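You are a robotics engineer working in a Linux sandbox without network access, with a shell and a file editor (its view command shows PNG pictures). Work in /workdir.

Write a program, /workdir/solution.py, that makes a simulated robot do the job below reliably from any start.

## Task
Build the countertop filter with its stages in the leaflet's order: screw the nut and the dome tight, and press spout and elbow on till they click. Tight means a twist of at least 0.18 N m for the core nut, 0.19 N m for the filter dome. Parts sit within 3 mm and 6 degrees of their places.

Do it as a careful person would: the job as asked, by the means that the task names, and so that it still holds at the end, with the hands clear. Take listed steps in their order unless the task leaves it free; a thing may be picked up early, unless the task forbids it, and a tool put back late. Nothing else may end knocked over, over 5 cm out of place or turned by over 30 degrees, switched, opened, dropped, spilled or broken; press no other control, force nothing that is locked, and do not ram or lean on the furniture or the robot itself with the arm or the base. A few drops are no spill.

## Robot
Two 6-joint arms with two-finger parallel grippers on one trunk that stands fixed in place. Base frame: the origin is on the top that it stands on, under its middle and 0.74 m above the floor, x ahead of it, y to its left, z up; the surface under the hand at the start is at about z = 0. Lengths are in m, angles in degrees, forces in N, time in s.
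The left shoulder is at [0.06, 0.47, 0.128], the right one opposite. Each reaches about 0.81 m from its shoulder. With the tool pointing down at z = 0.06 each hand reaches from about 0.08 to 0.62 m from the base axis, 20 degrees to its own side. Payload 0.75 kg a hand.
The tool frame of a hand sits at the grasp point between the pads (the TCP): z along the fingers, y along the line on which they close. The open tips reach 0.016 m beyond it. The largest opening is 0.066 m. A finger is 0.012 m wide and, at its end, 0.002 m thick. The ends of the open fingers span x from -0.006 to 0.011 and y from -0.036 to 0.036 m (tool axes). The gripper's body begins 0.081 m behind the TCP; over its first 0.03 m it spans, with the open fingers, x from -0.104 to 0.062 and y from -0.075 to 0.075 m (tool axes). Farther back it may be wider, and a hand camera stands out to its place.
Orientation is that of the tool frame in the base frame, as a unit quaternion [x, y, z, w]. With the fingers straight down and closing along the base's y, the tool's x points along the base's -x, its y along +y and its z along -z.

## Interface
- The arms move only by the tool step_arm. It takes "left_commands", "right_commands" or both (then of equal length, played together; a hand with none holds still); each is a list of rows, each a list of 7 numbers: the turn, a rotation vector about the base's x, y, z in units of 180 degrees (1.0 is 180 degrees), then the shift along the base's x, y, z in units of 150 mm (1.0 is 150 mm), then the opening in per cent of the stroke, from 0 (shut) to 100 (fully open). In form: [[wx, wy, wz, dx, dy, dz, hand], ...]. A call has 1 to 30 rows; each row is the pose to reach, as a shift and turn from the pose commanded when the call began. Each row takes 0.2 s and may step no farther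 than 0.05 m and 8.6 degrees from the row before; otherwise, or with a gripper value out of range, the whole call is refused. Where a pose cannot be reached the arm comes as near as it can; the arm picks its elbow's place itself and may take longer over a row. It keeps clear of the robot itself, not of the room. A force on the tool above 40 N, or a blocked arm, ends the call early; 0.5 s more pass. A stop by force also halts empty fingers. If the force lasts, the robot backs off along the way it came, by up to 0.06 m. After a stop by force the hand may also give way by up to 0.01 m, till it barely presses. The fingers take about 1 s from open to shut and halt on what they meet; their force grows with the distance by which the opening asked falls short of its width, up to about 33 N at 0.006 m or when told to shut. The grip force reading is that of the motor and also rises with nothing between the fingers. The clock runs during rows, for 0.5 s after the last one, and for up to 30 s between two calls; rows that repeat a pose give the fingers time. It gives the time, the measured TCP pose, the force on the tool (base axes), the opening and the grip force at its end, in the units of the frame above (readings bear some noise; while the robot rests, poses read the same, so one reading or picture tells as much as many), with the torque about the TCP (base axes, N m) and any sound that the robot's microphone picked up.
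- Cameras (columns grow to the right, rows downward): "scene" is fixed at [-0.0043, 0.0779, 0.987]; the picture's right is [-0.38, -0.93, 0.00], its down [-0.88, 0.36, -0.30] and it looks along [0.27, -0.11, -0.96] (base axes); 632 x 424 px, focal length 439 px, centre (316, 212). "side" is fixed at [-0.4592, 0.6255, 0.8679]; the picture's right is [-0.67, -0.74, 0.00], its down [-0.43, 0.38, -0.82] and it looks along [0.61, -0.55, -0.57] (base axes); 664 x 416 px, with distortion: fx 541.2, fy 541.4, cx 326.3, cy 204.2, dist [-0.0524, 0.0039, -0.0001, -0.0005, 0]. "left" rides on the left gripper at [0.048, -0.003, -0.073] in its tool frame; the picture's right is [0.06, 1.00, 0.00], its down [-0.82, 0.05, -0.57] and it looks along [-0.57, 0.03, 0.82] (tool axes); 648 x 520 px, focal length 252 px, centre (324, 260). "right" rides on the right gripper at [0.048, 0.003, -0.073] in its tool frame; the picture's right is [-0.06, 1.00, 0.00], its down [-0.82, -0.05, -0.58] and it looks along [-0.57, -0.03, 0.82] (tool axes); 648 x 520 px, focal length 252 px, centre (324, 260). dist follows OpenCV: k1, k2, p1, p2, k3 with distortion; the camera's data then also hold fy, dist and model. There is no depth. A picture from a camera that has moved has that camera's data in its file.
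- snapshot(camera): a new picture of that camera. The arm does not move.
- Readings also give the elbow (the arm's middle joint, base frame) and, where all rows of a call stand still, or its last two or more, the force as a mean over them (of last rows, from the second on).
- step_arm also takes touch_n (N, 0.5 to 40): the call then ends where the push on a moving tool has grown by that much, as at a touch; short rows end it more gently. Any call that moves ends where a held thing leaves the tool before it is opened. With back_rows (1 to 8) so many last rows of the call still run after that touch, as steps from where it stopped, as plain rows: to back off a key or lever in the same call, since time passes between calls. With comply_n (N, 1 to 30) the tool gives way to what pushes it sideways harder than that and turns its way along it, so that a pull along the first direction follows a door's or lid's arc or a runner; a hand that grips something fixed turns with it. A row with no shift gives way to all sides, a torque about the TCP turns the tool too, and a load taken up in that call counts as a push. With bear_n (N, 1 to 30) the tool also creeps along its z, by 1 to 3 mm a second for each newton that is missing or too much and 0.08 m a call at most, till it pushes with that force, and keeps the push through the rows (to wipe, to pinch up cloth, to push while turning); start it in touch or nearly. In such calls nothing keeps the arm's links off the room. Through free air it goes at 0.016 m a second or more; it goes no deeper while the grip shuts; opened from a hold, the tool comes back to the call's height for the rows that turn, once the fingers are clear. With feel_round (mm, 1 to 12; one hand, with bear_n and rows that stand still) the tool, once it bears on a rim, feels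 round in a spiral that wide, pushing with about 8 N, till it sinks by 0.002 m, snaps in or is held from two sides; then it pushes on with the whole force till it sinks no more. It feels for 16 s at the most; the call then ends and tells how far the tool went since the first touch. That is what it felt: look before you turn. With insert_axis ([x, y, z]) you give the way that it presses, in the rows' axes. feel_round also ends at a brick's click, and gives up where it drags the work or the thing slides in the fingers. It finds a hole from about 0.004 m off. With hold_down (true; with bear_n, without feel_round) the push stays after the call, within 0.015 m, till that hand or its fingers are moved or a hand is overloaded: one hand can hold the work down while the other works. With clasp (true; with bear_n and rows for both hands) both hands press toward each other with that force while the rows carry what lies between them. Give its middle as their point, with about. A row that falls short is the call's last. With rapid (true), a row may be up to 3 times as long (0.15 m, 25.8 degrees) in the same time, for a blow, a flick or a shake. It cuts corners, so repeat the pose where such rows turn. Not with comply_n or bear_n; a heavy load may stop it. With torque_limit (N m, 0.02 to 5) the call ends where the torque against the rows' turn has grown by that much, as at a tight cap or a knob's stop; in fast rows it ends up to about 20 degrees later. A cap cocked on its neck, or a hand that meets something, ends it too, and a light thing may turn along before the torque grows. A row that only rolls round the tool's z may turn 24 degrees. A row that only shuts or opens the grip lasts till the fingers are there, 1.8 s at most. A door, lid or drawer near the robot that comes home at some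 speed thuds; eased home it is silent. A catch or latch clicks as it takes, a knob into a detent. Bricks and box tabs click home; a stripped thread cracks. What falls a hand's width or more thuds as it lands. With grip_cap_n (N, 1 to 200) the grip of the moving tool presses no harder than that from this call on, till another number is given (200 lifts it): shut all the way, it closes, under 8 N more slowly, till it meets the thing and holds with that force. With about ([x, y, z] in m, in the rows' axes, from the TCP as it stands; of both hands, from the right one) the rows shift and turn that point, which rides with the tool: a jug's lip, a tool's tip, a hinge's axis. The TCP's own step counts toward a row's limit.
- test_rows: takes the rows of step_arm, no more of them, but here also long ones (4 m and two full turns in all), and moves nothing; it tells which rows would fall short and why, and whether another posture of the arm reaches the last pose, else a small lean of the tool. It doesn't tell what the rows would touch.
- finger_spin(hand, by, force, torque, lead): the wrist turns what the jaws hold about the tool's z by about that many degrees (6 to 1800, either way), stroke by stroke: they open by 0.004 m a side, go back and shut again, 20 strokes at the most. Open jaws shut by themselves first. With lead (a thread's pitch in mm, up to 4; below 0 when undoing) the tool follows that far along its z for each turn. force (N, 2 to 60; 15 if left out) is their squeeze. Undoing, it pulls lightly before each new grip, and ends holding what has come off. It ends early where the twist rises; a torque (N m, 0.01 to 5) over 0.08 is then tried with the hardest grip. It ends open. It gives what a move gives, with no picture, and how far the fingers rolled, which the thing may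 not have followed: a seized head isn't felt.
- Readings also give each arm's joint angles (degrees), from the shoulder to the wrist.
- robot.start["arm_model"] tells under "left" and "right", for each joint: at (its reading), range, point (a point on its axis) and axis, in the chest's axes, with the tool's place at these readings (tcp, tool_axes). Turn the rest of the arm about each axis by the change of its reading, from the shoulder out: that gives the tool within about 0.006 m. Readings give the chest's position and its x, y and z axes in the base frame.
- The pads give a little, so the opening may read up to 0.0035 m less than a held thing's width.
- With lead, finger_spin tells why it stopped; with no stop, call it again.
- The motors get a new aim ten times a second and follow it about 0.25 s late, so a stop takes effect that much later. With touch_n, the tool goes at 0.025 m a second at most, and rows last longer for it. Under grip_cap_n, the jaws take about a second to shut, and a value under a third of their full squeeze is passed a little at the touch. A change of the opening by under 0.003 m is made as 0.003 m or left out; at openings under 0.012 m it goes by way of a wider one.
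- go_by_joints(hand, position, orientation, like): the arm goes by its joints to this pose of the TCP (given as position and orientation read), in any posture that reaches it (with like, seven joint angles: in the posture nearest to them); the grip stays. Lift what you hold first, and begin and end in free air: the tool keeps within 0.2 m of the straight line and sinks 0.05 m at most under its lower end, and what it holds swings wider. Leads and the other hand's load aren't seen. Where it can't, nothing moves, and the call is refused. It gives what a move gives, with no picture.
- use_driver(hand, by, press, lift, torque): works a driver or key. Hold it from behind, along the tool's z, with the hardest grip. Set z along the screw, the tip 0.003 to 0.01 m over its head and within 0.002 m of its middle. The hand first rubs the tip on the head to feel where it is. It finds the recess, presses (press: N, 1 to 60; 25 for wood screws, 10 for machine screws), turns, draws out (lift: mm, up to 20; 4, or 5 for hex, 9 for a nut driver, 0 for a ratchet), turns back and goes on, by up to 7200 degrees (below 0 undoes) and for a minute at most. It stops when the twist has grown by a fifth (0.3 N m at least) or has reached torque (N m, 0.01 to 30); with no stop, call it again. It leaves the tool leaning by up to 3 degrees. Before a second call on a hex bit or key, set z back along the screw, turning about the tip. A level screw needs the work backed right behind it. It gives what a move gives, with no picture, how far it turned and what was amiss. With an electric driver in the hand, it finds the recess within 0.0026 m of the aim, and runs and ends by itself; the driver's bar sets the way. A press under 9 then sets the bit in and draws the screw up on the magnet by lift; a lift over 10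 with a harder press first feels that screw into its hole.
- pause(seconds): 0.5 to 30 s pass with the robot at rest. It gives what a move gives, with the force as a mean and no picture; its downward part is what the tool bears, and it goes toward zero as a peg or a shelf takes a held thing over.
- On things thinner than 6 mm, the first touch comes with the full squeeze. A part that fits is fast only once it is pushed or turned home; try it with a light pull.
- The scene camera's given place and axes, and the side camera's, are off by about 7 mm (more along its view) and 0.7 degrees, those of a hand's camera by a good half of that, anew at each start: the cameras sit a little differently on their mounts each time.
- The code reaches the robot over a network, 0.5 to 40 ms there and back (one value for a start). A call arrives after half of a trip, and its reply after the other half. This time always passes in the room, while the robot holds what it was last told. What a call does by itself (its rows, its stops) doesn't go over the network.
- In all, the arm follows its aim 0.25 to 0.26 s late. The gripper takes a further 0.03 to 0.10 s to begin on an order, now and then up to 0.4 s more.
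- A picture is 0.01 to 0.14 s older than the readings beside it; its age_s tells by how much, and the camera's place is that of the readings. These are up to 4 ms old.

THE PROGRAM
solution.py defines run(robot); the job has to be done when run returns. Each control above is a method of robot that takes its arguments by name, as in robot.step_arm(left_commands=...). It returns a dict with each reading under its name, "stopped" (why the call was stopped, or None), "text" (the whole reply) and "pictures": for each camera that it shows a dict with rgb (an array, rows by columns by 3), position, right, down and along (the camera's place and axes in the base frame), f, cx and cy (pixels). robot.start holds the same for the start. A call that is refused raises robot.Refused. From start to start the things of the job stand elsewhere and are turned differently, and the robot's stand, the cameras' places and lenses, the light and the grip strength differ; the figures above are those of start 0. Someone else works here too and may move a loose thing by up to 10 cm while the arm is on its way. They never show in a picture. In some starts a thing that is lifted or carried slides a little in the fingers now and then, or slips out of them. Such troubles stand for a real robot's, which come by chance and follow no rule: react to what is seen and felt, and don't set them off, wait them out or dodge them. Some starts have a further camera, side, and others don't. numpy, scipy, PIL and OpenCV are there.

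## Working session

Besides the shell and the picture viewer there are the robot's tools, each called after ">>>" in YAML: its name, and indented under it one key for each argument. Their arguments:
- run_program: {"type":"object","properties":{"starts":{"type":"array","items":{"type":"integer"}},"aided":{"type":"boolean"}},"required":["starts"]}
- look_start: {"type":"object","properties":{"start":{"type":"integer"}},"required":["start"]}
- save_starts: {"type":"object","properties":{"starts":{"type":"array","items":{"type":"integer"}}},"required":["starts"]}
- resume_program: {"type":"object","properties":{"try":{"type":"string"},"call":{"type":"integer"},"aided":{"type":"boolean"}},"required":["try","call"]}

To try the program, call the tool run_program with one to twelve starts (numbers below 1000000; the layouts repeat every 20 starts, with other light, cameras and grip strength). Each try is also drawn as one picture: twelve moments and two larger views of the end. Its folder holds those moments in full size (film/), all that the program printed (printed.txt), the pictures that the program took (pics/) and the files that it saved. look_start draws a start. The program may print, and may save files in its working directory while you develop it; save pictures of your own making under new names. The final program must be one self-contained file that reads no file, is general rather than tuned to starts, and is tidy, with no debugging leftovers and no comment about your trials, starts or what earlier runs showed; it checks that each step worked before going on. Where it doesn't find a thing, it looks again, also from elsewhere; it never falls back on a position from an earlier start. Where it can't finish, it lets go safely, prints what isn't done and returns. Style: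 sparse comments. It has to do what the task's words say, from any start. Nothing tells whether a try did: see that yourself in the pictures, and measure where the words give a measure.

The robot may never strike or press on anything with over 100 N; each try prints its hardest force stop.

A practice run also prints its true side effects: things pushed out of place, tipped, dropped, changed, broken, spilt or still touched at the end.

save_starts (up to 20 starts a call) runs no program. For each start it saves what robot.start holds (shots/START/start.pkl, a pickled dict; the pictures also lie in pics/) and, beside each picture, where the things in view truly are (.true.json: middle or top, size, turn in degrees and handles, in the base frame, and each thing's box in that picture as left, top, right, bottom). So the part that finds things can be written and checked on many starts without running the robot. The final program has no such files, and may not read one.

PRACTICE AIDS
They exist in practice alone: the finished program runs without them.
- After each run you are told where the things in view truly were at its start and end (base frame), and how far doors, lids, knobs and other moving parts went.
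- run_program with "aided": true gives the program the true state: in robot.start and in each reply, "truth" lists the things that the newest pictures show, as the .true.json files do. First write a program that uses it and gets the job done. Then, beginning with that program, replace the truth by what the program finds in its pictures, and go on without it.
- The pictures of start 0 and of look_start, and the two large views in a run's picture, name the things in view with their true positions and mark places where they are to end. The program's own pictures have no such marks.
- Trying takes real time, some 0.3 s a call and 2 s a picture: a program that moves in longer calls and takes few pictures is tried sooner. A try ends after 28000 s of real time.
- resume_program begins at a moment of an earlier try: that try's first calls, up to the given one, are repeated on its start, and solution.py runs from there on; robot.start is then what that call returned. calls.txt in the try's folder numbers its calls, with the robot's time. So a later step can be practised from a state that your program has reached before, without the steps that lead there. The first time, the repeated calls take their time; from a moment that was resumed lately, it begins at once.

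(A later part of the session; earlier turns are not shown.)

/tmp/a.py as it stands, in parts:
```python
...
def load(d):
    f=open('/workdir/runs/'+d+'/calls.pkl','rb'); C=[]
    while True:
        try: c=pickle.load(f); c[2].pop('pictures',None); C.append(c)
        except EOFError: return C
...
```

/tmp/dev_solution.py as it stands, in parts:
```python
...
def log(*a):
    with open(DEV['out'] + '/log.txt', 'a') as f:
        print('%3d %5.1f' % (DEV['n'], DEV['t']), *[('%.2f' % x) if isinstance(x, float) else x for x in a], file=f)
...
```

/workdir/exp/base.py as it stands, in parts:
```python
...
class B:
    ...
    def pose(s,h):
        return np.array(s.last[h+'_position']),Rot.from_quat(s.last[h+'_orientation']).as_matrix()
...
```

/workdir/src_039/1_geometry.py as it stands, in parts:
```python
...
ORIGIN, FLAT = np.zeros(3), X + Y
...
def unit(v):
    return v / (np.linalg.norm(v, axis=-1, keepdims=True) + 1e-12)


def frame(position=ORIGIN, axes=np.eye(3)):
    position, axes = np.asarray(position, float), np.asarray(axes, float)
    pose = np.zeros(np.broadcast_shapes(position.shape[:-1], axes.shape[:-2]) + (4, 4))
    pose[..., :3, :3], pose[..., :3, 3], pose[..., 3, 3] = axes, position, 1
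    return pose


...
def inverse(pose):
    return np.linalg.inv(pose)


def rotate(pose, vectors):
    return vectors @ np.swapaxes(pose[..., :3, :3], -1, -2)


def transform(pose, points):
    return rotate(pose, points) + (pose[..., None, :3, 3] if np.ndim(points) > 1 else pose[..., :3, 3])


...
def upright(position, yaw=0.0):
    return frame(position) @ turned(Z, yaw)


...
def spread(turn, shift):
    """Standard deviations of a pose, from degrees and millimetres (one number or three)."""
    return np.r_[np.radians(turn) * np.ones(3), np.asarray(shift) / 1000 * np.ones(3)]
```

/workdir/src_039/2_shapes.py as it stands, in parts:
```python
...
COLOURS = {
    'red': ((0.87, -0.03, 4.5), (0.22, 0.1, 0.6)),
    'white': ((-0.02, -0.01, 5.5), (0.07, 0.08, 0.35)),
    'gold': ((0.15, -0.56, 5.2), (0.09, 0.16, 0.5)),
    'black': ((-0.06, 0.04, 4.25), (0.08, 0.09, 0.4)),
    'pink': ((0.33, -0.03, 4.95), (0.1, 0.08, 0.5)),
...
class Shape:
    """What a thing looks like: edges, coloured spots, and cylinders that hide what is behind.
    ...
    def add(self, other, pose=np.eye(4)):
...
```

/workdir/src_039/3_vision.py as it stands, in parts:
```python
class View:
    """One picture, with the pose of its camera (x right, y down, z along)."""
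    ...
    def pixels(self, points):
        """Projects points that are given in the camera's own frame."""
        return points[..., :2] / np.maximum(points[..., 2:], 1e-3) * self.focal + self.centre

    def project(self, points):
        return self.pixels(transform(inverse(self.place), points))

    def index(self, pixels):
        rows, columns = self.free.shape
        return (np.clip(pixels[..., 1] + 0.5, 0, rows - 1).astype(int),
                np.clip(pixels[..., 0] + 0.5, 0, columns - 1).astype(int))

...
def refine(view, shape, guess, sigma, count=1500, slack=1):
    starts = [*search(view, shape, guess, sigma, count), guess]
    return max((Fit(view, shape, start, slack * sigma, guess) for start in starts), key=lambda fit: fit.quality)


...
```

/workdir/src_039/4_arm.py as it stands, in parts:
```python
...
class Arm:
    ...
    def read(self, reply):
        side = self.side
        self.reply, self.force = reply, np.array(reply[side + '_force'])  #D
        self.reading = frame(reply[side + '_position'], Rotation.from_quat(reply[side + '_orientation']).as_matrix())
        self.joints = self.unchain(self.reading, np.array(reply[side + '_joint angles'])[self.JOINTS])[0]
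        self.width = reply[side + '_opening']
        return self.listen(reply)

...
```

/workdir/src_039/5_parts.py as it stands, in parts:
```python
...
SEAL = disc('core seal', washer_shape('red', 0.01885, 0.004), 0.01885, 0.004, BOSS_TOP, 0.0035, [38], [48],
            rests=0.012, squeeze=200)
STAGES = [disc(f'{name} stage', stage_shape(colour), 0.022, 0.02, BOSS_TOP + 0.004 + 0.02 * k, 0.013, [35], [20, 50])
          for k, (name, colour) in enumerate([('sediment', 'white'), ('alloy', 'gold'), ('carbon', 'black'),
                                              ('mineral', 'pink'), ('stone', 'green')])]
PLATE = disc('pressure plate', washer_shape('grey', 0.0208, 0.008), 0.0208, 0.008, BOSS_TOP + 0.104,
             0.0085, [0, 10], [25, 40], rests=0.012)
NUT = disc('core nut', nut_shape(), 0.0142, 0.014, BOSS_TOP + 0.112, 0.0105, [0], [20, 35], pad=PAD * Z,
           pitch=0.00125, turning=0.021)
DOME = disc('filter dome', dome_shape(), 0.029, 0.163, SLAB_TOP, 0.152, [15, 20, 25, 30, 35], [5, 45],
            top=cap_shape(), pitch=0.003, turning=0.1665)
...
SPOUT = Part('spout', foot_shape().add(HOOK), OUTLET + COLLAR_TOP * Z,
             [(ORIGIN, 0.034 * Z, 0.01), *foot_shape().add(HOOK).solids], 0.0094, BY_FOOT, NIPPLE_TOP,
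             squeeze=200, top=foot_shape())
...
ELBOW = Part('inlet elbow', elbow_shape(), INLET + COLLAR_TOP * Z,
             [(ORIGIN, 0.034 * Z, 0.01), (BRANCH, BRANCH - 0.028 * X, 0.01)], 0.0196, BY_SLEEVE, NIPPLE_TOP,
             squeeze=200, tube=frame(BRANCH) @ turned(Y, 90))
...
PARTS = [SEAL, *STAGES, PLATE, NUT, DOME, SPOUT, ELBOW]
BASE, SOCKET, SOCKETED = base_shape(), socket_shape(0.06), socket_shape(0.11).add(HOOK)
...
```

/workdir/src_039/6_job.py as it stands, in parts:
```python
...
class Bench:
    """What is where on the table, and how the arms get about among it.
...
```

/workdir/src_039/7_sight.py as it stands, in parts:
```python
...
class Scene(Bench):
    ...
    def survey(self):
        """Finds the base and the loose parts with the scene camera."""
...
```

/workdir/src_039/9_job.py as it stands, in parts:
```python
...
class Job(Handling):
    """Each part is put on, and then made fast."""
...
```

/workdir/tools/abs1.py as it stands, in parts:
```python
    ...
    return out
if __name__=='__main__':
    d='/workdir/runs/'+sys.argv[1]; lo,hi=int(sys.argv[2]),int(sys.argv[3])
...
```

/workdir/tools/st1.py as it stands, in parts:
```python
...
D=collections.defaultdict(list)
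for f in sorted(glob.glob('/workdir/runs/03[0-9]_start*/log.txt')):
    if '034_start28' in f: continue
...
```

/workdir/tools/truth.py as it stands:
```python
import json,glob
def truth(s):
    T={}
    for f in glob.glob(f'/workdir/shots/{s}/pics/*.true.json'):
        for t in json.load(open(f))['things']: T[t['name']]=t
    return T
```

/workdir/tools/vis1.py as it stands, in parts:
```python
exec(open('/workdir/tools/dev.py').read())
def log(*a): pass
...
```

```bash
cd /workdir; cat tools/dev.py; cat src/2*; cat src/0_dev.txt | head -70
```

```text
import glob,pickle,json,time,sys,os
for _f in sorted(glob.glob('/workdir/src/[1-9]_*.py')): exec(compile(open(_f).read(),_f,'exec'))
exec(open("/workdir/src/0_dev.txt").read()); DEV["out"]="/workdir/v"
exec(open('/workdir/tools/truth.py').read())
def draw(v,shape=None,pose=None,fit=None,sc=2,crop=None,pad=25,size=None):
    im=np.clip(v.image[...,::-1],0,255).astype(np.uint8); im=im.copy(); im[~v.free]//=2
    if fit is not None and id(v) in getattr(fit,'marks',{}): px,off,g=fit.marks[id(v)]; good=(np.abs(off)<1)&(g>0.034)
    elif shape is not None:
        P,a,seen=outline(shape.edges,inverse(v.place)@pose); px=v.pixels(P)[seen]; good=np.ones(len(px),bool)
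    else: px=np.zeros((0,2)); good=[]
    H,W=v.free.shape
    if crop=='auto':
        crop=(0,0,W,H) if not len(px) else (int(np.clip(px[:,0].min()-pad,0,W-10)),int(np.clip(px[:,1].min()-pad,0,H-10)),int(np.clip(px[:,0].max()+pad,10,W)),int(np.clip(px[:,1].max()+pad,10,H)))
    if crop is None: crop=(0,0,W,H)
    im=im[crop[1]:crop[3],crop[0]:crop[2]]
    if size: sc=size/max(im.shape[:2])
    im=cv2.resize(im,None,fx=sc,fy=sc,interpolation=cv2.INTER_CUBIC)
    for p,gd in zip(px,good): cv2.circle(im,tuple(map(int,((p-crop[:2]+0.5)*sc-0.5).round())),1,(0,255,0) if gd else (0,0,255),-1)
    return im
def grid(ims,cols,out='/workdir/v/a.png',labels=None):
    h=max(i.shape[0] for i in ims); w=max(i.shape[1] for i in ims)
    M=np.zeros(((len(ims)+cols-1)//cols*h,cols*w,3),np.uint8)
    for k,i in enumerate(ims):
        M[k//cols*h:k//cols*h+i.shape[0],k%cols*w:k%cols*w+i.shape[1]]=i
        if labels: cv2.putText(M,str(labels[k]),(k%cols*w+2,k//cols*h+12),0,0.42,(0,255,255),1)
    cv2.imwrite(out,M)
def loadlog(d): return pickle.load(open(d+'/log.pkl','rb'))
def calls(d):
    out=[]
    with open(d+'/calls.pkl','rb') as f:
        while True:
            try: out.append(pickle.load(f))
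            except EOFError: return out
def decode(r):
    r=dict(r)
    if 'pictures' in r: r['pictures']={c:dict(p,rgb=cv2.imdecode(p['rgb'],1)) for c,p in r['pictures'].items()}
    return r
class Fake:
    class Refused(Exception): pass
    def __init__(s,start): s.start=start
class Replay:
    class Refused(Exception): pass
    class End(BaseException): pass
    def __init__(s,d):
        s.L=calls(d); s.start=decode(s.L[0][2]); s.i=0
    def __getattr__(s,name):
        def call(**k):
            s.i+=1; DEV['n']=s.i
            if s.i>=len(s.L): raise Replay.End()
            if s.L[s.i][0]!=name: print('mismatch',s.i,name,s.L[s.i][0]); raise Replay.End()
            return decode(s.L[s.i][2])
        return call
def replay(d,f=None):
    os.system('rm -rf /workdir/v/log.txt /workdir/v/fits'); import traceback
    try: (f or run)(Replay(d))
    except (Exception,Replay.End):
        tb=sys.exc_info()[2]; traceback.print_exc(limit=-1); fr=[]
        while tb: fr.append(tb.tb_frame); tb=tb.tb_next
        return {x.f_code.co_name:x.f_locals for x in fr}
def scatter(series,title='',size=(400,300)):
    im=np.full((size[1],size[0],3),255,np.uint8); X_=np.concatenate([s[0] for s in series]); Y_=np.concatenate([s[1] for s in series])
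    x0,x1,y0,y1=X_.min(),X_.max(),Y_.min(),Y_.max(); f=lambda x,y:(int(10+(x-x0)/(x1-x0+1e-9)*(size[0]-20)),int(size[1]-10-(y-y0)/(y1-y0+1e-9)*(size[1]-40)))
    cv2.line(im,f(0,y0),f(0,y1),(200,200,200)); cv2.line(im,f(x0,0),f(x1,0),(200,200,200))
    for s,c in zip(series,[(200,0,0),(0,0,220),(0,150,0),(0,150,200),(150,0,150)]):
        for x,y in zip(*s): cv2.circle(im,f(x,y),2,c,-1)
    cv2.putText(im,'%s x[%.2f,%.2f] y[%.2f,%.2f]'%(title,x0,x1,y0,y1),(2,14),0,0.42,(0,0,0),1); return im
def viewat(d,ck,i,side,off=0):
    L=calls(d); job,_=restore(None,ck); a=job.arms[side]
    j=i-off-1
    while side+'_opening' not in L[j][2]: j-=1
    a.read(L[j][2])
    class R:
        def snapshot(s,camera): return decode(L[i-off][2])
    a.robot=R(); return job,a,a.look()


# Colours as log(R/G), log(B/G), log(G), each with its tolerance.
COLOURS = {
    'red': ((0.87, -0.03, 4.5), (0.22, 0.1, 0.6)),
    'white': ((-0.02, -0.01, 5.5), (0.07, 0.08, 0.35)),
    'gold': ((0.15, -0.56, 5.2), (0.09, 0.16, 0.5)),
    'black': ((-0.06, 0.04, 4.25), (0.08, 0.09, 0.4)),
    'pink': ((0.33, -0.03, 4.95), (0.1, 0.08, 0.5)),
    'green': ((-0.35, -0.24, 5.2), (0.11, 0.1, 0.45)),
    'grey': ((-0.08, 0.05, 4.9), (0.07, 0.08, 0.4)),
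    'slate': ((-0.17, 0.05, 4.25), (0.1, 0.08, 0.45)),
    'yellow': ((0.14, -1.1, 5.1), (0.12, 0.3, 0.6)),
    'blue': ((-0.55, 0.6, 4.4), (0.28, 0.25, 0.8)),
    'orange': ((0.7, -0.75, 4.6), (0.22, 0.25, 0.6)),
}


def spokes(axis, count):
    first = unit(np.cross(axis, Y if abs(axis[1]) < 0.9 else X))
    a = np.linspace(0, 2 * np.pi, count, endpoint=False)[:, None]
    return np.cos(a) * first + np.sin(a) * np.cross(axis, first)


class Shape:
    """What a thing looks like: edges, coloured spots, and cylinders that hide what is behind.

    An edge sample shows while both of its normals face the camera. With a radius, it stands for
    the outline of a round bar along its tangent. The true edges may be off by the roughness.
    """

    def __init__(self, roughness=0.0):
        self.roughness = roughness
        self.edges = np.zeros((0, 13))
        self.spots = {}
        self.solids = []

    def edge(self, points, tangents, radius=0.0, normal=ORIGIN, other=ORIGIN):
        columns = np.broadcast_arrays(points, tangents, normal, other)
        self.edges = np.r_[self.edges, np.c_[np.hstack(columns), np.full(len(points), radius)]]

    def rim(self, centre, radius, count, face=1, wall=0):
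        """A level circle, seen from above (or below) and, with wall, only its near or far half."""
        out = spokes(Z, count)
        self.edge(centre + radius * out, np.cross(Z, out), 0.0, face * Z, wall * out)
        return self

    def bar(self, points, radius):
        tangents = unit(np.gradient(points, axis=0))
        self.edge(points, tangents, radius)
        self.edge(points, -tangents, radius)
        return self

    def paint(self, colour, points, normals):
        spots = np.hstack(np.broadcast_arrays(points, normals))
        self.spots[colour] = np.r_[self.spots.get(colour, np.zeros((0, 6))), spots]

    def lathe(self, profile, count):
        """The outline of a body that is round about z, from its profile: (radius, height) going up."""
        profile = np.array([(0, profile[0][1]), *profile, (0, profile[-1][1])])
        normals, out = unit(np.diff(profile, axis=0))[:, ::-1] * [1, -1], spokes(Z, count)
        faces = [radial * out + axial * Z for radial, axial in normals]
        for (radius, height), below, above in zip(profile[1:], faces, faces[1:]):
            for sign in (1, -1):
                self.edge(radius * out + height * Z, np.cross(Z, out), 0.0, sign * below, -sign * above)
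        radius, widest = profile[:, 0].max(), profile[profile[:, 0] == profile[:, 0].max(), 1]
        a, b = widest.min() * Z, widest.max() * Z
        if (along := round(count * (b - a)[2] / radius / 6)) > 1:
            self.bar(np.linspace(a, b, along + 2)[1:-1], radius)
        return self

    def fill(self, colour, low, high, radius):
        """Makes a cylinder about z solid and paints it."""
        self.paint(colour, high * Z + 0.65 * radius * spokes(Z, 10), Z)
        self.paint(colour, low * Z + 0.65 * radius * spokes(Z, 10), -Z)
        if high - low > 0.4 * radius:
            self.paint(colour, (low + high) / 2 * Z + radius * spokes(Z, 8), spokes(Z, 8))
        self.solids.append((low * Z, high * Z, radius))
        return self

    def add(self, other, pose=np.eye(4)):
        e = other.edges
        turned_columns = [rotate(pose, e[:, k:k + 3]) for k in (3, 6, 9)]
        self.edges = np.r_[self.edges, np.hstack([transform(pose, e[:, :3]), *turned_columns, e[:, 12:]])]
        for colour, spots in other.spots.items():
            self.paint(colour, transform(pose, spots[:, :3]), rotate(pose, spots[:, 3:]))
        self.solids += [(*transform(pose, np.array([a, b])), r) for a, b, r in other.solids]
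        return self


def washer_shape(colour, radius, height):
    chamfer, hole = 0.0005, 0.0064
    inner = radius - chamfer
    shape = Shape().lathe([(inner, 0), (radius, chamfer), (radius, height - chamfer), (inner, height)], 48)
    shape.rim(height * Z, inner, 24, wall=1).rim(height * Z, hole, 24).rim(ORIGIN, hole, 12, -1)
    return shape.fill(colour, 0, height, inner)


def stage_shape(colour):
    shape = Shape().rim(0.0199 * Z, 0.0216, 48).rim(0.0199 * Z, 0.00635, 24).rim(ORIGIN, 0.0216, 42, -1)
    for height in (0, 0.0025, 0.0175):
        shape.rim(height * Z, 0.02195, 36, wall=1)
    return shape.bar(np.linspace(0.005 * Z, 0.015 * Z, 4), 0.0216).fill(colour, 0, 0.0199, 0.0216)


def nut_shape():
    shape = Shape().rim(0.014 * Z, 0.01385, 48).rim(0.014 * Z, 0.0041, 24).rim(0.0042 * Z, 0.01385, 36, wall=1)
    return shape.fill('yellow', 0, 0.014, 0.0135)


SLAB_TOP, BOSS_TOP, STUD_TOP, COLLAR_TOP, NIPPLE_TOP = 0.024, 0.038, 0.164, 0.0294, 0.0433
OUTLET, INLET = np.array([0.062, -0.02, 0]), np.array([-0.062, 0.02, 0])


def base_shape():
    shape, fillet, corner = Shape(), 0.0026, 0.0257
    centres = np.array([[1, 1, 0], [-1, 1, 0], [-1, -1, 0], [1, -1, 0]]) * [0.085 - corner, 0.06 - corner, 0]
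    for k, centre in enumerate(centres):
        side = np.linspace(centre, centres[(k + 1) % 4], 14 if k % 2 else 24)
        a = np.radians(90 * k + np.r_[np.linspace(10, 80, 6), np.full(len(side), 90)])
        out = np.c_[np.cos(a), np.sin(a), 0 * a]
        points = np.r_[np.tile(centre, (6, 1)), side] + (corner - fillet) * out
        shape.edge(points + (SLAB_TOP - fillet) * Z, np.cross(Z, out), fillet, Z, -out)
        shape.edge(points + (0.0022 + fillet) * Z, np.cross(Z, out), fillet, Z, out)
        shape.paint('white', np.array([centre, centre * [0.4, 1.3, 1]]) + SLAB_TOP * Z, Z)
    shape.rim(0.0366 * Z, 0.025, 30)
    shape.rim(SLAB_TOP * Z, 0.025, 30, wall=1)
    shape.bar(np.linspace(0.06 * Z, 0.144 * Z, 16), 0.0058)
    shape.bar(np.linspace(0.151 * Z, 0.161 * Z, 6), 0.0037)
    shape.rim(STUD_TOP * Z, 0.0032, 14, wall=-1)
    shape.solids += [(SLAB_TOP * Z, 0.0366 * Z, 0.025), (BOSS_TOP * Z, 0.147 * Z, 0.0058)]
    for port, colour in ((OUTLET, 'blue'), (INLET, 'orange')):
        shape.rim(port + COLLAR_TOP * Z, 0.0104, 20, wall=-1)
        shape.rim(port + SLAB_TOP * Z, 0.0104, 20, wall=1)
        shape.rim(port + NIPPLE_TOP * Z, 0.0026, 10)
        shape.paint(colour, port + COLLAR_TOP * Z + 0.0075 * spokes(Z, 6), Z)
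    return shape


def dome_shape():
    shape = Shape(0.0004).lathe([(0.029, 0), (0.029, 0.0175)], 42).rim(0.0175 * Z, 0.0253, 36)
    shape.paint('blue', 0.009 * Z + 0.029 * spokes(Z, 16), spokes(Z, 16))
    shape.lathe([(0.0289, 0.1448), (0.0289, 0.1592), (0.0254, 0.163)], 42).fill('blue', 0.1448, 0.163, 0.0254)
    return shape.bar(np.linspace(0.03 * Z, 0.135 * Z, 12), 0.0289)


def cap_shape():
    """The top of the dome, which shows more clearly than its glass."""
    shape = Shape(0.0004).rim(0.1608 * Z, 0.0283, 48).rim(0.1448 * Z, 0.0283, 48, wall=1)
    return shape.fill('blue', 0.1448, 0.1608, 0.0254)


def hook_shape():
    """The top of the spout, which reaches along -y."""
    a = np.radians(np.linspace(0, 180, 24))[:, None]
    bend = 0.1106 * Z + 0.0282 * (np.sin(a) * Z + (np.cos(a) - 1) * Y)
    line = np.r_[bend, np.linspace(bend[-1], bend[-1] * Y + 0.097 * Z, 4)[1:]]
    shape, joints = Shape().bar(line, 0.0046), line[[1, 5, 9, 13, 17, 21, -1]]
    shape.solids = [(a, b, 0.0047) for a, b in zip(joints, joints[1:])]
    return shape


def stem_shape(height):
    """The top of the spout's sleeve, and its tube up to this height."""
    shape = Shape().rim(0.0323 * Z, 0.0097, 36, wall=1).rim(0.0344 * Z, 0.008, 20, wall=1)
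    shape.solids = [(0.0344 * Z, height * Z, 0.0047)]
    return shape.bar(np.arange(0.038, height, 0.004)[:, None] * Z, 0.0046)


def foot_shape():
    """The spout below its hook. The blue band shows more truly than the chrome."""
    shape = stem_shape(0.113).rim(0.0027 * Z, 0.00995, 48, wall=1).rim(0.012 * Z, 0.00995, 48, wall=1)
    shape.paint('blue', 0.0075 * Z + 0.01 * spokes(Z, 12), spokes(Z, 12))
    return shape.bar(np.linspace(0.004 * Z, 0.011 * Z, 6), 0.00995)


def socket_shape(height):
    """The tray's socket, with the spout in it up to this height."""
    shape = stem_shape(height).lathe([(0.014, 0), (0.014, 0.0275)], 36)
    shape.solids.append((ORIGIN, 0.0275 * Z, 0.014))
    shape.paint('slate', 0.013 * Z + 0.014 * spokes(Z, 12), spokes(Z, 12))
    return shape


def elbow_shape():
    """The branch points along -x."""
    shape = Shape().lathe([(0.0076, 0), (0.00975, 0.0032), (0.00975, 0.0324), (0.0078, 0.0345)], 30)
    shape.rim(0.0345 * Z, 0.0078, 16, wall=1).fill('orange', 0, 0.034, 0.009)
    branch = Shape().rim(0.0278 * Z, 0.0047, 14).bar(np.linspace(0.011 * Z, 0.023 * Z, 7), 0.00935)
    for length, radius in ((0.02525, 0.00935), (0.0278, 0.0074)):
        branch.rim(length * Z, radius, 24, 0, 1).rim(length * Z, radius, 24, 1, -1)
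        branch.solids.append((ORIGIN, length * Z, radius))
    branch.paint('orange', 0.017 * Z + 0.00935 * spokes(Z, 12), spokes(Z, 12))
    return shape.add(branch, frame(0.0242 * Z) @ turned(Y, -90))


import os, pickle, time
np.set_printoptions(precision=2, suppress=True, linewidth=200)
DEV = dict(calls=[], trace=[], n=0, t=0, quiet=False, out='.')
def log(*a):
    with open(DEV['out'] + '/log.txt', 'a') as f:
        print('%3d %5.1f' % (DEV['n'], DEV['t']), *[('%.2f' % x) if isinstance(x, float) else x for x in a], file=f)
def trace(kind, **k): DEV['trace'].append((kind, k))
def note(tag, view, fit, *a):
    log(tag, 'q %.2f n %d c %.2f' % (fit.quality, fit.count, getattr(fit, 'colour', 0)), 1000 * fit.pose[:3, 3], 'tilt', np.degrees(fit.pose[:2, 2]), 'yaw %.1f' % heading(fit.pose[:, 0]), *a)
    im = np.clip(view.image[..., ::-1], 0, 255).astype(np.uint8).copy(); im[~view.free] //= 2
    im = cv2.resize(im, None, fx=2, fy=2)
    if id(view) in getattr(fit, 'marks', {}):
        for p, o, g in zip(*fit.marks[id(view)]):
            cv2.circle(im, tuple(map(int, (2 * p + 0.5).round())), 1, (0, 255, 0) if abs(o) < 1 and g > 0.034 else (0, 0, 255), -1)
    os.makedirs(DEV['out'] + '/fits', exist_ok=True)
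    cv2.imwrite(DEV['out'] + '/fits/%03d_%s.jpg' % (DEV['n'], tag.replace(' ', '_')), im, [1, 85])
class Recorder:
    def __init__(s, robot):
        s.robot, s.start, s.Refused = robot, robot.start, robot.Refused
        s.keep('start', {}, robot.start)
    def keep(s, name, k, r):
        r = dict(r)
        if 'pictures' in r:
            r['pictures'] = {c: dict(p, rgb=cv2.imencode('.png', p['rgb'], [16, 1])[1]) for c, p in r['pictures'].items()}
        with open('calls.pkl', 'ab') as f: pickle.dump((name, k, r), f)
    def __getattr__(s, name):
        def call(**k):
            DEV['n'] += 1
            r = getattr(s.robot, name)(**k); s.keep(name, k, r)
            DEV['t'] = r.get('t', DEV['t']); DEV['truth'] = r.get('truth', DEV.get('truth'))
            usual = ('stops so far', 'left_', 'right_', 'chest', 't:', 'left joints allow', 'right joints allow', 'taken', 'truth')
            odd = [l for l in r['text'].split('\n') if l and not l.startswith(usual)]
            if odd and name != 'snapshot': log('      >>', name, odd)
            return r
        return call
class _Out(pickle.Pickler):
    def persistent_id(s, o): return o.name if isinstance(o, Part) else None
class _In(pickle.Unpickler):
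    def persistent_load(s, n): return next(p for p in PARTS if p.name == n)
def checkpoint(job, tag, **extra):
    log('=====', tag)
    st = dict(job={k: v for k, v in job.__dict__.items() if k not in ('robot', 'arms')}, n=DEV['n'], extra=extra,
              arms={h: {k: v for k, v in a.__dict__.items() if k != 'robot'} for h, a in job.arms.items()})
    with open(DEV['out'] + '/ck_%03d_%s.pkl' % (DEV['n'], tag.replace(' ', '_')), 'wb') as f: _Out(f).dump(st)
def restore(robot, path):
    st = _In(open(path, 'rb')).load(); job = Job.__new__(Job); job.__dict__.update(st['job']); job.robot = robot; job.arms = {}
    for h, d in st['arms'].items():
        a = job.arms[h] = Arm.__new__(Arm); a.__dict__.update(d); a.robot = robot
    DEV['n'] = st['n']; job.__dict__.setdefault('shunned', [])
    return job, st['extra']
def truly(robot, camera, *names):
    r = robot.snapshot(camera=camera)
    for t in (r.get('truth') or {}).get('things', []) if isinstance(r.get('truth'), dict) else r.get('truth') or []:
        if any(n in t['name'] for n in names): log('   TRUE', t['name'], t['centre'], 'yaw', t.get('yaw'), 'tilt', t.get('tilt'), t.get('foot_top_z'))
    return r
def layout(robot):
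    p = np.array(robot.start['left_position'] + robot.start['right_position'])
    T = robot.start['truth']; T = T.get('things', T) if isinstance(T, dict) else T
    b = next(t for t in T if t['name'] == 'filter base')
    import json
    def base(s):
        J = json.load(open('/workdir/shots/%d/pics/000_scene.true.json' % s)); J = J.get('things', J) if isinstance(J, dict) else J
        return next(t for t in J if t['name'] == 'filter base')['centre']
    return int(np.argmin([np.linalg.norm(np.subtract(base(s), b['centre'])) for s in range(20)]))
def tell(arm, tag):
    log(tag, 1000 * arm.tool[:3, 3], 'tilt', np.degrees(arm.tool[:2, 2]), 'j5 %.1f' % arm.joints[5], arm.force, arm.reply[arm.side + '_ft_torque'], 'w %.1f' % (1000 * arm.width), 'push %.1f' % arm.push)
```

```bash
cd /workdir; cat > tools/w1.py <<'EOF'
exec(open('/workdir/tools/dev.py').read())
def pic(d,name):
    p=json.load(open(f'{d}/pics/{name}.json')); p['rgb']=cv2.imread(f'{d}/pics/{name}.png')[...,::-1].copy(); return p
class R(Fake):
    def __init__(s,start,p): s.start=start; s.p=p
    def snapshot(s,camera): return dict(pictures={camera:s.p},text='')
Bench.park=lambda s,a:None
if __name__=='__main__':
    os.system('rm -f v/log.txt')
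    d='runs/039_start53'
    job=Job(R(pickle.load(open('shots/53/start.pkl','rb')),pic(d,'004_scene')))
    job.survey(); print(open('v/log.txt').read(), job.far)
    v=View(pic(d,'004_scene'))
    for name,P in (('base',[0.358+0.03,-0.058-0.03,0.024]),('white',[0.349+0.012,0.124,0.024])):
        c=v.image[v.index(v.project(np.array(P)))]; l=np.log(c+10); print(name,c,l[0]-l[1],l[2]-l[1],l[1])
EOF
python3 tools/w1.py
```

```text
  0   0.0 base [ 520.38 -280.37    0.  ] 177.28 [0.34]
  0   0.0 filter dome [362. 113.] 0.02
  0   0.0 sediment stage [ 257. -247.] 0.11
  0   0.0 alloy stage [ 257. -313.] 0.23
  0   0.0 carbon stage [ 407. -259.] 0.32
  0   0.0 mineral stage [275. 107.] 0.28
  0   0.0 stone stage [347. 239.] 0.16
  0   0.0 inlet elbow [ 296. -385.] 0.32
  0   0.0 core seal [305. 170.] 0.59
  0   0.0 core nut [260. 233.] 0.10
  0   0.0 pressure plate [ 224. -232.] 0.13
 0.4770000000000003
base [201.79 179.7  158.33] 0.11014795 -0.119547844 5.245467
white [246.35 217.93 194.59] 0.11752081 -0.10799551 5.4290266
```

>>> save_starts:
  starts: [200,201,202,203,204,205,206,207,208,209,210,211,212,213,214,215,216,217,218,219]

```text
shots/200: start.pkl, pics/000_scene.true.json, pics/000_right.true.json, pics/000_left.true.json, pics/000_side.true.json
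shots/201: start.pkl, pics/000_scene.true.json, pics/000_right.true.json, pics/000_left.true.json, pics/000_side.true.json
shots/202: start.pkl, pics/000_scene.true.json, pics/000_right.true.json, pics/000_left.true.json, pics/000_side.true.json
shots/203: start.pkl, pics/000_scene.true.json, pics/000_right.true.json, pics/000_left.true.json, pics/000_side.true.json
shots/204: start.pkl, pics/000_scene.true.json, pics/000_right.true.json, pics/000_left.true.json, pics/000_side.true.json
shots/205: start.pkl, pics/000_scene.true.json, pics/000_right.true.json, pics/000_left.true.json, pics/000_side.true.json
shots/206: start.pkl, pics/000_scene.true.json, pics/000_right.true.json, pics/000_left.true.json, pics/000_side.true.json
shots/207: start.pkl, pics/000_scene.true.json, pics/000_right.true.json, pics/000_left.true.json, pics/000_side.true.json
shots/208: start.pkl, pics/000_scene.true.json, pics/000_right.true.json, pics/000_left.true.json, pics/000_side.true.json
shots/209: start.pkl, pics/000_scene.true.json, pics/000_right.true.json, pics/000_left.true.json, pics/000_side.true.json
shots/210: start.pkl, pics/000_scene.true.json, pics/000_right.true.json, pics/000_left.true.json, pics/000_side.true.json
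shots/211: start.pkl, pics/000_scene.true.json, pics/000_right.true.json, pics/000_left.true.json, pics/000_side.true.json
shots/212: start.pkl, pics/000_scene.true.json, pics/000_right.true.json, pics/000_left.true.json, pics/000_side.true.json
shots/213: start.pkl, pics/000_scene.true.json, pics/000_right.true.json, pics/000_left.true.json, pics/000_side.true.json
shots/214: start.pkl, pics/000_scene.true.json, pics/000_right.true.json, pics/000_left.true.json, pics/000_side.true.json
shots/215: start.pkl, pics/000_scene.true.json, pics/000_right.true.json, pics/000_left.true.json, pics/000_side.true.json
shots/216: start.pkl, pics/000_scene.true.json, pics/000_right.true.json, pics/000_left.true.json, pics/000_side.true.json
shots/217: start.pkl, pics/000_scene.true.json, pics/000_right.true.json, pics/000_left.true.json, pics/000_side.true.json
shots/218: start.pkl, pics/000_scene.true.json, pics/000_right.true.json, pics/000_left.true.json, pics/000_side.true.json
shots/219: start.pkl, pics/000_scene.true.json, pics/000_right.true.json, pics/000_left.true.json, pics/000_side.true.json
```

```bash
cd /workdir; cat tools/truth.py; ls runs | tr '\n' ' '; df -h /workdir | tail -1; python3 -c "
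import json; print(json.dumps(json.load(open('shots/53/pics/000_scene.true.json')))[:900])"
```

```text
import json,glob
def truth(s):
    T={}
    for f in glob.glob(f'/workdir/shots/{s}/pics/*.true.json'):
        for t in json.load(open(f))['things']: T[t['name']]=t
    return T
002_start3 003_start3 004_start3 005_start0 005_start1 005_start16 005_start9 006_start0 007_start0 008_start1 009_start0 010_start0 011_start0 012_start0 013_start0 014_start0 015_start0 016_start0 017_start0 018_start0 019_start0 020_start0 021_start0 021_start3 022_start0 022_start1 022_start16 022_start3 023_start16 023_start3 024_start16 025_start16 026_start16 027_start16 028_start0 028_start16 028_start3 028_start5 028_start8 028_start9 029_start0 029_start16 029_start3 029_start5 029_start8 029_start9 030_start0 030_start10 030_start16 030_start3 030_start5 030_start7 030_start8 031_start0 031_start1 031_start10 031_start12 031_start13 031_start14 031_start16 031_start3 031_start4 031_start5 031_start7 031_start8 032_start12 033_start1 033_start10 033_start12 033_start13 033_start16 033_start17 033_start19 033_start2 033_start3 033_start6 033_start7 033_start8 034_start21 034_start22 034_start23 034_start24 034_start26 034_start28 034_start29 034_start31 034_start32 034_start35 034_start37 034_start39 035_start23 035_start24 035_start26 035_start28 035_start29 035_start32 035_start35 035_start39 036_start28 037_start40 037_start41 037_start42 037_start43 037_start44 037_start45 037_start46 037_start47 037_start48 037_start49 037_start50 037_start51 038_start56 038_start60 038_start63 038_start70 039_start52 039_start53 039_start54 039_start55 039_start57 039_start58 039_start59 039_start64 039_start66 039_start67 039_start76 039_start83 /dev/vda        252G   12G   70G  14% /
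{"time_s": 0.0, "things": [{"name": "filter base", "centre": [0.358, -0.058, 0.082], "size": [0.17, 0.12, 0.164], "yaw": 40.0, "tilt": 0, "foot_top_z": [0.0, 0.164], "box": [341, 181, 394, 250]}, {"name": "core seal", "centre": [0.293, 0.183, 0.014], "size": [0.038, 0.038, 0.004], "yaw": 96.0, "tilt": 0, "foot_top_z": [0.012, 0.016], "box": [265, 171, 280, 185]}, {"name": "sediment stage", "centre": [0.349, 0.124, 0.014], "size": [0.044, 0.044, 0.02], "yaw": 96.0, "tilt": 0, "foot_top_z": [0.004, 0.024], "box": [296, 166, 314, 185]}, {"name": "alloy stage", "centre": [0.247, 0.244, 0.014], "size": [0.044, 0.044, 0.02], "yaw": 96.0, "tilt": 0, "foot_top_z": [0.004, 0.024], "box": [232, 168, 251, 187]}, {"name": "carbon stage", "centre": [0.412, 0.195, 0.014], "size": [0.044, 0.044, 0.02], "yaw": 96.0, "tilt": 0, "foot_top_z": [0.004, 0.024], "box": [290, 132, 308, 151]}, {"name": "mineral
```

```bash
cd /workdir; cat > tools/w2.py <<'EOF'
exec(open('/workdir/tools/dev.py').read())
def pic(d,name):
    p=json.load(open(f'{d}/pics/{name}.json')); p['rgb']=cv2.imread(f'{d}/pics/{name}.png')[...,::-1].copy(); return p
S={}
for d in sorted(glob.glob('runs/03[0-9]_start*')):
    fs=sorted(glob.glob(d+'/pics/00[1-9]_scene.png'))
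    if fs: S[int(d.split('start')[1])]=(d,os.path.basename(fs[0])[:-4])
def true_poses(s):
    T=truth(s%20); T.update(truth(200+s%20)); P={'base':upright(T['filter base']['centre'][:2]+[0],T['filter base']['yaw'])}
    for p in PARTS:
        if p.name in T:
            t=T[p.name]; P[p]=upright(t['centre'][:2]+[p.rests],t['yaw'])@frame(0.0256*Y if p is SPOUT else 0.009*X if p is ELBOW else ORIGIN)
    return P
def colour_at(view,shape,pose,colour):
    spots=shape.spots[colour]; local=inverse(view.place)@pose; pts=transform(local,spots[:,:3])
    seen=((rotate(local,spots[:,3:])*unit(pts)).sum(-1)<-0.15)
    l=np.log(cv2.GaussianBlur(view.image,(0,0),1.0)+10)[view.index(view.pixels(pts[seen]))]
    return np.median(np.c_[l[:,0]-l[:,1],l[:,2]-l[:,1],l[:,1]],axis=0)
if __name__=='__main__':
    out={}
    for s,(d,n) in sorted(S.items()):
        v=View(pic(d,n)); P=true_poses(s)
        bare=Shape().add(BASE); bare.spots={}
        fit=refine(v,bare,P['base'],spread((.1,.1,2),(12,12,.1)),4000)
        off=fit.pose[:3,3]-P['base'][:3,3]; row={'base':colour_at(v,BASE,fit.pose,'white')}
        for p in (SEAL,*STAGES,PLATE,NUT,DOME,ELBOW):
            if p not in P: continue
            bare=Shape().add(p.shape); bare.spots={}
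            f=refine(v,bare,frame(off)@P[p],spread(.05,(5,5,.1)),600)
            row[p.name]=colour_at(v,p.shape,f.pose,next(iter(p.shape.spots)))
        out[s]=row; print(s,'q %.2f'%fit.quality,1000*off[:2],row['base'],flush=True)
    pickle.dump(out,open('v/cols.pkl','wb'))
    for p in (SEAL,*STAGES,PLATE,NUT,DOME,ELBOW):
        A=np.array([r[p.name] for r in out.values() if p.name in r]); B=np.array([r['base'] for r in out.values() if p.name in r])
        D=A-(B-np.median(B,0)); mad=lambda x:1.48*np.median(abs(x-np.median(x,0)),0)
        print(p.name,COLOURS[next(iter(p.shape.spots))],'med',np.median(A,0),'sd',A.std(0),mad(A),'-> sd',D.std(0),mad(D))
    B=np.array([r['base'] for r in out.values()]); print(np.median(B,0),B.std(0),B.min(0),B.max(0))
EOF
time python3 tools/w2.py
```

```text
0 q 0.86 [9.21 5.41] [-0.   -0.03  5.47]
1 q 0.81 [-5.54  9.98] [-0.03 -0.01  5.48]
2 q 0.79 [-24.89   3.32] [-0.05 -0.02  5.53]
3 q 0.74 [ 3.18 13.05] [ 0.   -0.03  5.54]
4 q 0.80 [1.91 2.57] [-0.05  0.01  5.51]
5 q 0.88 [ 6.51 -4.06] [-0.02 -0.04  5.51]
6 q 0.79 [-9.62 -6.5 ] [-0.03  0.02  5.4 ]
7 q 0.81 [16.67 13.56] [-0.04 -0.02  5.46]
8 q 0.82 [6.36 1.31] [-0.03  0.01  5.49]
10 q 0.95 [5.6  9.12] [-0.08  0.04  5.47]
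12 q 0.86 [7.44 6.73] [0.   0.   5.57]
13 q 0.84 [ -6.62 -18.37] [ 0.01 -0.03  5.47]
14 q 0.85 [-2.31 -4.73] [-0.03 -0.03  5.4 ]
16 q 0.93 [-4.45  3.36] [-0.05 -0.01  5.43]
17 q 0.70 [3.2  2.46] [-0.05 -0.03  5.43]
19 q 0.90 [ 3.19 -5.26] [-0.   -0.    5.58]
21 q 0.84 [-12.84  -3.18] [-0.08  0.05  5.36]
22 q 0.69 [ 7.89 -4.98] [ 0.   -0.02  5.58]
23 q 0.84 [6.24 4.84] [-0.04 -0.01  5.46]
24 q 0.81 [-1.04  6.77] [-0.01 -0.04  5.49]
26 q 0.88 [ 6.59 -0.25] [-0.07  0.04  5.49]
28 q 0.76 [-11.79   4.4 ] [-0.06  0.03  5.41]
29 q 0.66 [-3.6   0.51] [-0.    0.    5.58]
31 q 0.87 [11.81 -0.3 ] [-0.01 -0.04  5.53]
32 q 0.88 [11.41  0.17] [-0.03 -0.01  5.49]
35 q 0.82 [16.29 -5.01] [-0.03  0.03  5.41]
37 q 0.82 [-5.6  -7.61] [-0.02  0.    5.57]
39 q 0.88 [-13.61 -12.68] [ 0.06 -0.05  5.45]
40 q 0.89 [-1.22 -8.31] [-0.01 -0.01  5.55]
41 q 0.75 [-12.72  21.34] [-0.04 -0.    5.38]
42 q 0.97 [11.28  2.11] [ 0.   -0.03  5.55]
43 q 0.94 [ 6.76 -0.51] [-0.11  0.03  5.41]
44 q 0.87 [3.75 9.96] [-0.04 -0.02  5.39]
45 q 0.92 [9.25 3.33] [-0.06  0.02  5.45]
46 q 0.73 [-5.72 -9.59] [-0.07  0.04  5.48]
47 q 0.91 [-2.08  0.98] [-0.04 -0.01  5.46]
48 q 0.86 [1.75 0.14] [-0.04 -0.02  5.39]
49 q 0.73 [13.59  4.1 ] [-0.    0.    5.58]
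50 q 0.89 [ 10.16 -10.68] [-0.03 -0.01  5.41]
51 q 0.79 [ 5.56 -6.63] [0.   0.   5.57]
52 q 0.89 [-14.65  18.62] [ 0.   -0.08  5.53]
53 q 0.87 [ 13.48 -11.03] [ 0.11 -0.1   5.42]
54 q 0.76 [-8.07 10.19] [ 0.   -0.07  5.26]
55 q 0.79 [  3.14 -15.46] [-0.01  0.    5.58]
56 q 0.66 [ 0.77 10.29] [-0.08  0.03  5.32]
57 q 0.70 [-32.07 -12.61] [-0.06  0.02  5.34]
58 q 0.75 [10.28  1.64] [-0.04  0.02  5.52]
59 q 0.80 [-5.94  2.82] [-0.    0.    5.57]
60 q 0.78 [26.29  6.17] [ 0.01 -0.02  5.51]
63 q 0.92 [-4.02  7.72] [ 0.   -0.01  5.46]
64 q 0.79 [-23.26  -7.43] [-0.04  0.04  5.46]
66 q 0.81 [13.17 -4.71] [-0.   -0.03  5.43]
67 q 0.83 [-0.53 14.32] [ 0.01 -0.04  5.48]
70 q 0.84 [2.2  5.64] [-0.04 -0.04  5.39]
76 q 0.71 [11.6  19.43] [-0.04  0.    5.51]
83 q 0.90 [-9.54 -9.24] [-0.03 -0.02  5.48]
core seal ((0.87, -0.03, 4.5), (0.22, 0.1, 0.6)) med [ 0.79 -0.01  4.52] sd [0.05 0.04 0.11] [0.06 0.04 0.08] -> sd [0.04 0.02 0.06] [0.05 0.02 0.07]
sediment stage ((-0.02, -0.01, 5.5), (0.07, 0.08, 0.35)) med [-0.02 -0.01  5.51] sd [0.03 0.03 0.06] [0.03 0.02 0.08] -> sd [0.01 0.01 0.03] [0.   0.01 0.03]
alloy stage ((0.15, -0.56, 5.2), (0.09, 0.16, 0.5)) med [ 0.16 -0.54  5.16] sd [0.04 0.05 0.11] [0.04 0.05 0.08] -> sd [0.03 0.03 0.07] [0.01 0.04 0.07]
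carbon stage ((-0.06, 0.04, 4.25), (0.08, 0.09, 0.4)) med [-0.07  0.05  4.48] sd [0.04 0.04 0.12] [0.04 0.04 0.12] -> sd [0.02 0.02 0.07] [0.01 0.01 0.06]
mineral stage ((0.33, -0.03, 4.95), (0.1, 0.08, 0.5)) med [ 0.31 -0.03  5.04] sd [0.04 0.04 0.11] [0.03 0.04 0.09] -> sd [0.03 0.02 0.05] [0.02 0.01 0.05]
stone stage ((-0.35, -0.24, 5.2), (0.11, 0.1, 0.45)) med [-0.36 -0.22  5.22] sd [0.04 0.04 0.11] [0.04 0.04 0.1 ] -> sd [0.03 0.02 0.07] [0.02 0.03 0.08]
pressure plate ((-0.08, 0.05, 4.9), (0.07, 0.08, 0.4)) med [-0.09  0.05  4.87] sd [0.04 0.04 0.12] [0.04 0.05 0.1 ] -> sd [0.03 0.02 0.06] [0.01 0.02 0.04]
core nut ((0.14, -1.1, 5.1), (0.12, 0.3, 0.6)) med [ 0.13 -0.99  5.16] sd [0.04 0.12 0.11] [0.03 0.14 0.08] -> sd [0.03 0.11 0.05] [0.01 0.14 0.04]
filter dome ((-0.55, 0.6, 4.4), (0.28, 0.25, 0.8)) med [-0.62  0.54  4.7 ] sd [0.06 0.04 0.13] [0.05 0.05 0.08] -> sd [0.05 0.02 0.07] [0.03 0.02 0.04]
inlet elbow ((0.7, -0.75, 4.6), (0.22, 0.25, 0.6)) med [ 0.49 -0.61  4.77] sd [0.05 0.09 0.12] [0.05 0.11 0.1 ] -> sd [0.04 0.08 0.06] [0.04 0.09 0.04]
[-0.03 -0.01  5.47] [0.04 0.03 0.07] [-0.11 -0.1   5.26] [0.11 0.05 5.58]
real	1m27.487s
user	1m25.506s
sys	0m0.577s
```

```bash
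cd /workdir; grep -h "^ *[0-9]* *[0-9.]* base \[" runs/03[4-8]_*/log.txt | awk '$1>10' | cut -c1-110 | head -60; grep -n "View(" src/*; grep -n "likeness\|\.cache" src/*
```

```text
499 740.6 base [ 323.44 -118.46   -0.  ] -154.44 [0.82, 0.83, 0.83]
664 1000.7 base [ 323.93 -118.15    0.12] -154.22 [0.7, 0.7, 0.53]
434 665.5 base [215.6   48.87   1.02] -35.03 [0.79, 0.78, 0.78]
687 1061.5 base [215.81  47.44   0.93] -36.06 [0.67, 0.47, 0.42]
 63 116.7 base [353.11  61.83  -0.  ] 87.71 [0.3, 0.51, 0.51]
 73 144.8 base [353.08  61.64   0.  ] 87.78 [0.5, 0.5, 0.5]
 89 189.2 base [354.08  61.79   0.7 ] 89.33 [0.54, 0.52, 0.52]
 97 151.7 base [312.54 -59.    -0.  ] -96.23 [0.88, 0.88, 0.88]
105 182.4 base [312.55 -58.98  -0.  ] -96.23 [0.88, 0.88, 0.88]
113 213.6 base [312.44 -59.     0.28] -96.24 [0.88, 0.88, 0.88]
121 243.6 base [312.36 -58.96   0.51] -96.24 [0.89, 0.88, 0.88]
167 257.7 base [214.53 -57.67  -0.  ] 4.88 [0.86, 0.86, 0.86]
177 290.3 base [214.38 -57.65   0.51] 4.86 [0.86, 0.85, 0.85]
187 321.5 base [214.53 -57.66  -0.  ] 4.83 [0.85, 0.86, 0.86]
272 482.8 base [214.29 -57.79  -0.  ] 4.92 [0.72, 0.72, 0.72]
291 529.0 base [214.15 -57.86  -0.  ] 4.86 [0.71, 0.71, 0.71]
310 575.4 base [214.26 -57.79  -0.  ] 4.95 [0.71, 0.71, 0.71]
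329 620.1 base [214.2  -57.84  -0.  ] 4.83 [0.71, 0.71, 0.71]
279 459.0 base [296.41 -56.88  -1.01] 130.18 [0.8, 0.8, 0.8]
597 929.6 base [296.63 -57.45  -1.19] 131.69 [0.7, 0.7, 0.62]
660 1076.3 base [296.12 -57.59  -0.  ] 131.49 [0.72, 0.72, 0.68]
728 1208.8 base [296.1  -58.37  -0.  ] 131.37 [0.69, 0.69, 0.68]
791 1317.7 base [296.72 -58.28  -1.61] 131.35 [0.68, 0.32, 0.34]
801 1347.5 base [296.75 -58.26  -1.62] 131.34 [0.69, 0.69, 0.51]
817 1401.5 base [296.27 -58.22  -0.55] 131.29 [0.68, 0.68, 0.57]
173 282.3 base [323.66 -46.39   0.16] 147.51 [0.83, 0.83, 0.83]
512 790.8 base [319.96 -34.41   0.  ] 135.32 [0.36, 0.47, 0.39]
 95 138.9 base [265.52  -4.16  -1.14] -42.72 [0.81, 0.81, 0.81]
584 828.9 base [306.86 -86.1    0.  ] 159.00 [0.78, 0.79, 0.78]
650 918.4 base [307.21 -86.17  -0.97] 158.89 [0.54, 0.53, 0.45]
837 1209.3 base [302.96 -88.28  -0.93] 161.61 [0.62, 0.37, 0.43]
377 565.5 base [332.62 -47.9   -0.  ] 165.07 [0.82, 0.82, 0.82]
517 784.9 base [294.13 -76.96  -0.  ] -153.34 [0.76, 0.76, 0.77]
592 890.9 base [294.44 -76.75  -0.12] -153.35 [0.77, 0.77, 0.77]
801 1209.8 base [291.87 -75.1    0.45] -156.68 [0.56, 0.17, 0.28]
858 1305.6 base [291.91 -75.14  -0.  ] -156.70 [0.55, 0.55, 0.27]
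155 228.5 base [312.52 -59.18   0.25] -96.22 [0.83, 0.83, 0.83]
401 583.0 base [312.74 -58.57   0.25] -96.26 [0.9, 0.9, 0.9]
169 259.5 base [214.4  -57.58   0.35] 4.80 [0.87, 0.87, 0.87]
401 585.0 base [305.78 -84.34   0.44] 158.81 [0.8, 0.8, 0.8]
 92 150.9 base [238.5  -69.36   0.22] 131.44 [0.9, 0.9, 0.9]
593 896.6 base [273.02 -46.22  -0.  ] 149.40 [0.44, 0.49, 0.37]
466 692.0 base [220.58  46.3    0.01] -36.85 [0.72, 0.72, 0.57]
121 193.4 base [227.86 -61.77  -0.07] 5.17 [0.85, 0.85, 0.85]
136 226.4 base [227.87 -61.75  -0.07] 5.13 [0.85, 0.85, 0.58]
517 806.3 base [406.02 -58.45   0.  ] 49.41 [0.39, 0.57, 0.52]
568 895.4 base [406.57 -60.17   0.2 ] 53.36 [0.66, 0.66, 0.25]
580 925.2 base [406.61 -60.29   0.  ] 53.41 [0.66, 0.67, 0.35]
592 955.0 base [406.59 -60.15   0.  ] 53.31 [0.67, 0.67, 0.56]
610 1019.1 base [406.67 -60.28   0.  ] 53.38 [0.67, 0.67, 0.36]
628 1083.7 base [406.6  -60.23   0.  ] 53.27 [0.66, 0.67, 0.58]
518 798.4 base [209.71  55.17  -0.07] -36.60 [0.81, 0.81, 0.42]
528 831.6 base [209.67  55.16   0.  ] -36.57 [0.8, 0.81, 0.52]
554 881.7 base [209.59  55.18   0.01] -36.57 [0.81, 0.81, 0.81]
581 945.1 base [209.59  55.16   0.01] -36.56 [0.81, 0.81, 0.82]
src/4_arm.py:272:        view = View(self.listen(self.robot.snapshot(camera=self.side))['pictures'][self.side])
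src/7_sight.py:46:        view = View(self.robot.snapshot(camera='scene')['pictures']['scene'])
src/3_vision.py:13:        self.cache = {}
src/3_vision.py:36:        if blur not in self.cache:
src/3_vision.py:40:            self.cache[blur] = (field / (np.abs(field) + 0.02)).astype(np.complex64)
src/3_vision.py:41:        return self.cache[blur]
src/3_vision.py:43:    def likeness(self, colour):
src/3_vision.py:44:        if colour not in self.cache:
src/3_vision.py:48:            self.cache[colour] = 1 / (1 + (off ** 2).sum(2) / 6) ** 3
src/3_vision.py:49:        return self.cache[colour]
src/3_vision.py:83:        total *= ((view.likeness(colour)[at] * seen).sum(1) + 0.25) / (seen.sum(1) + 1)
```

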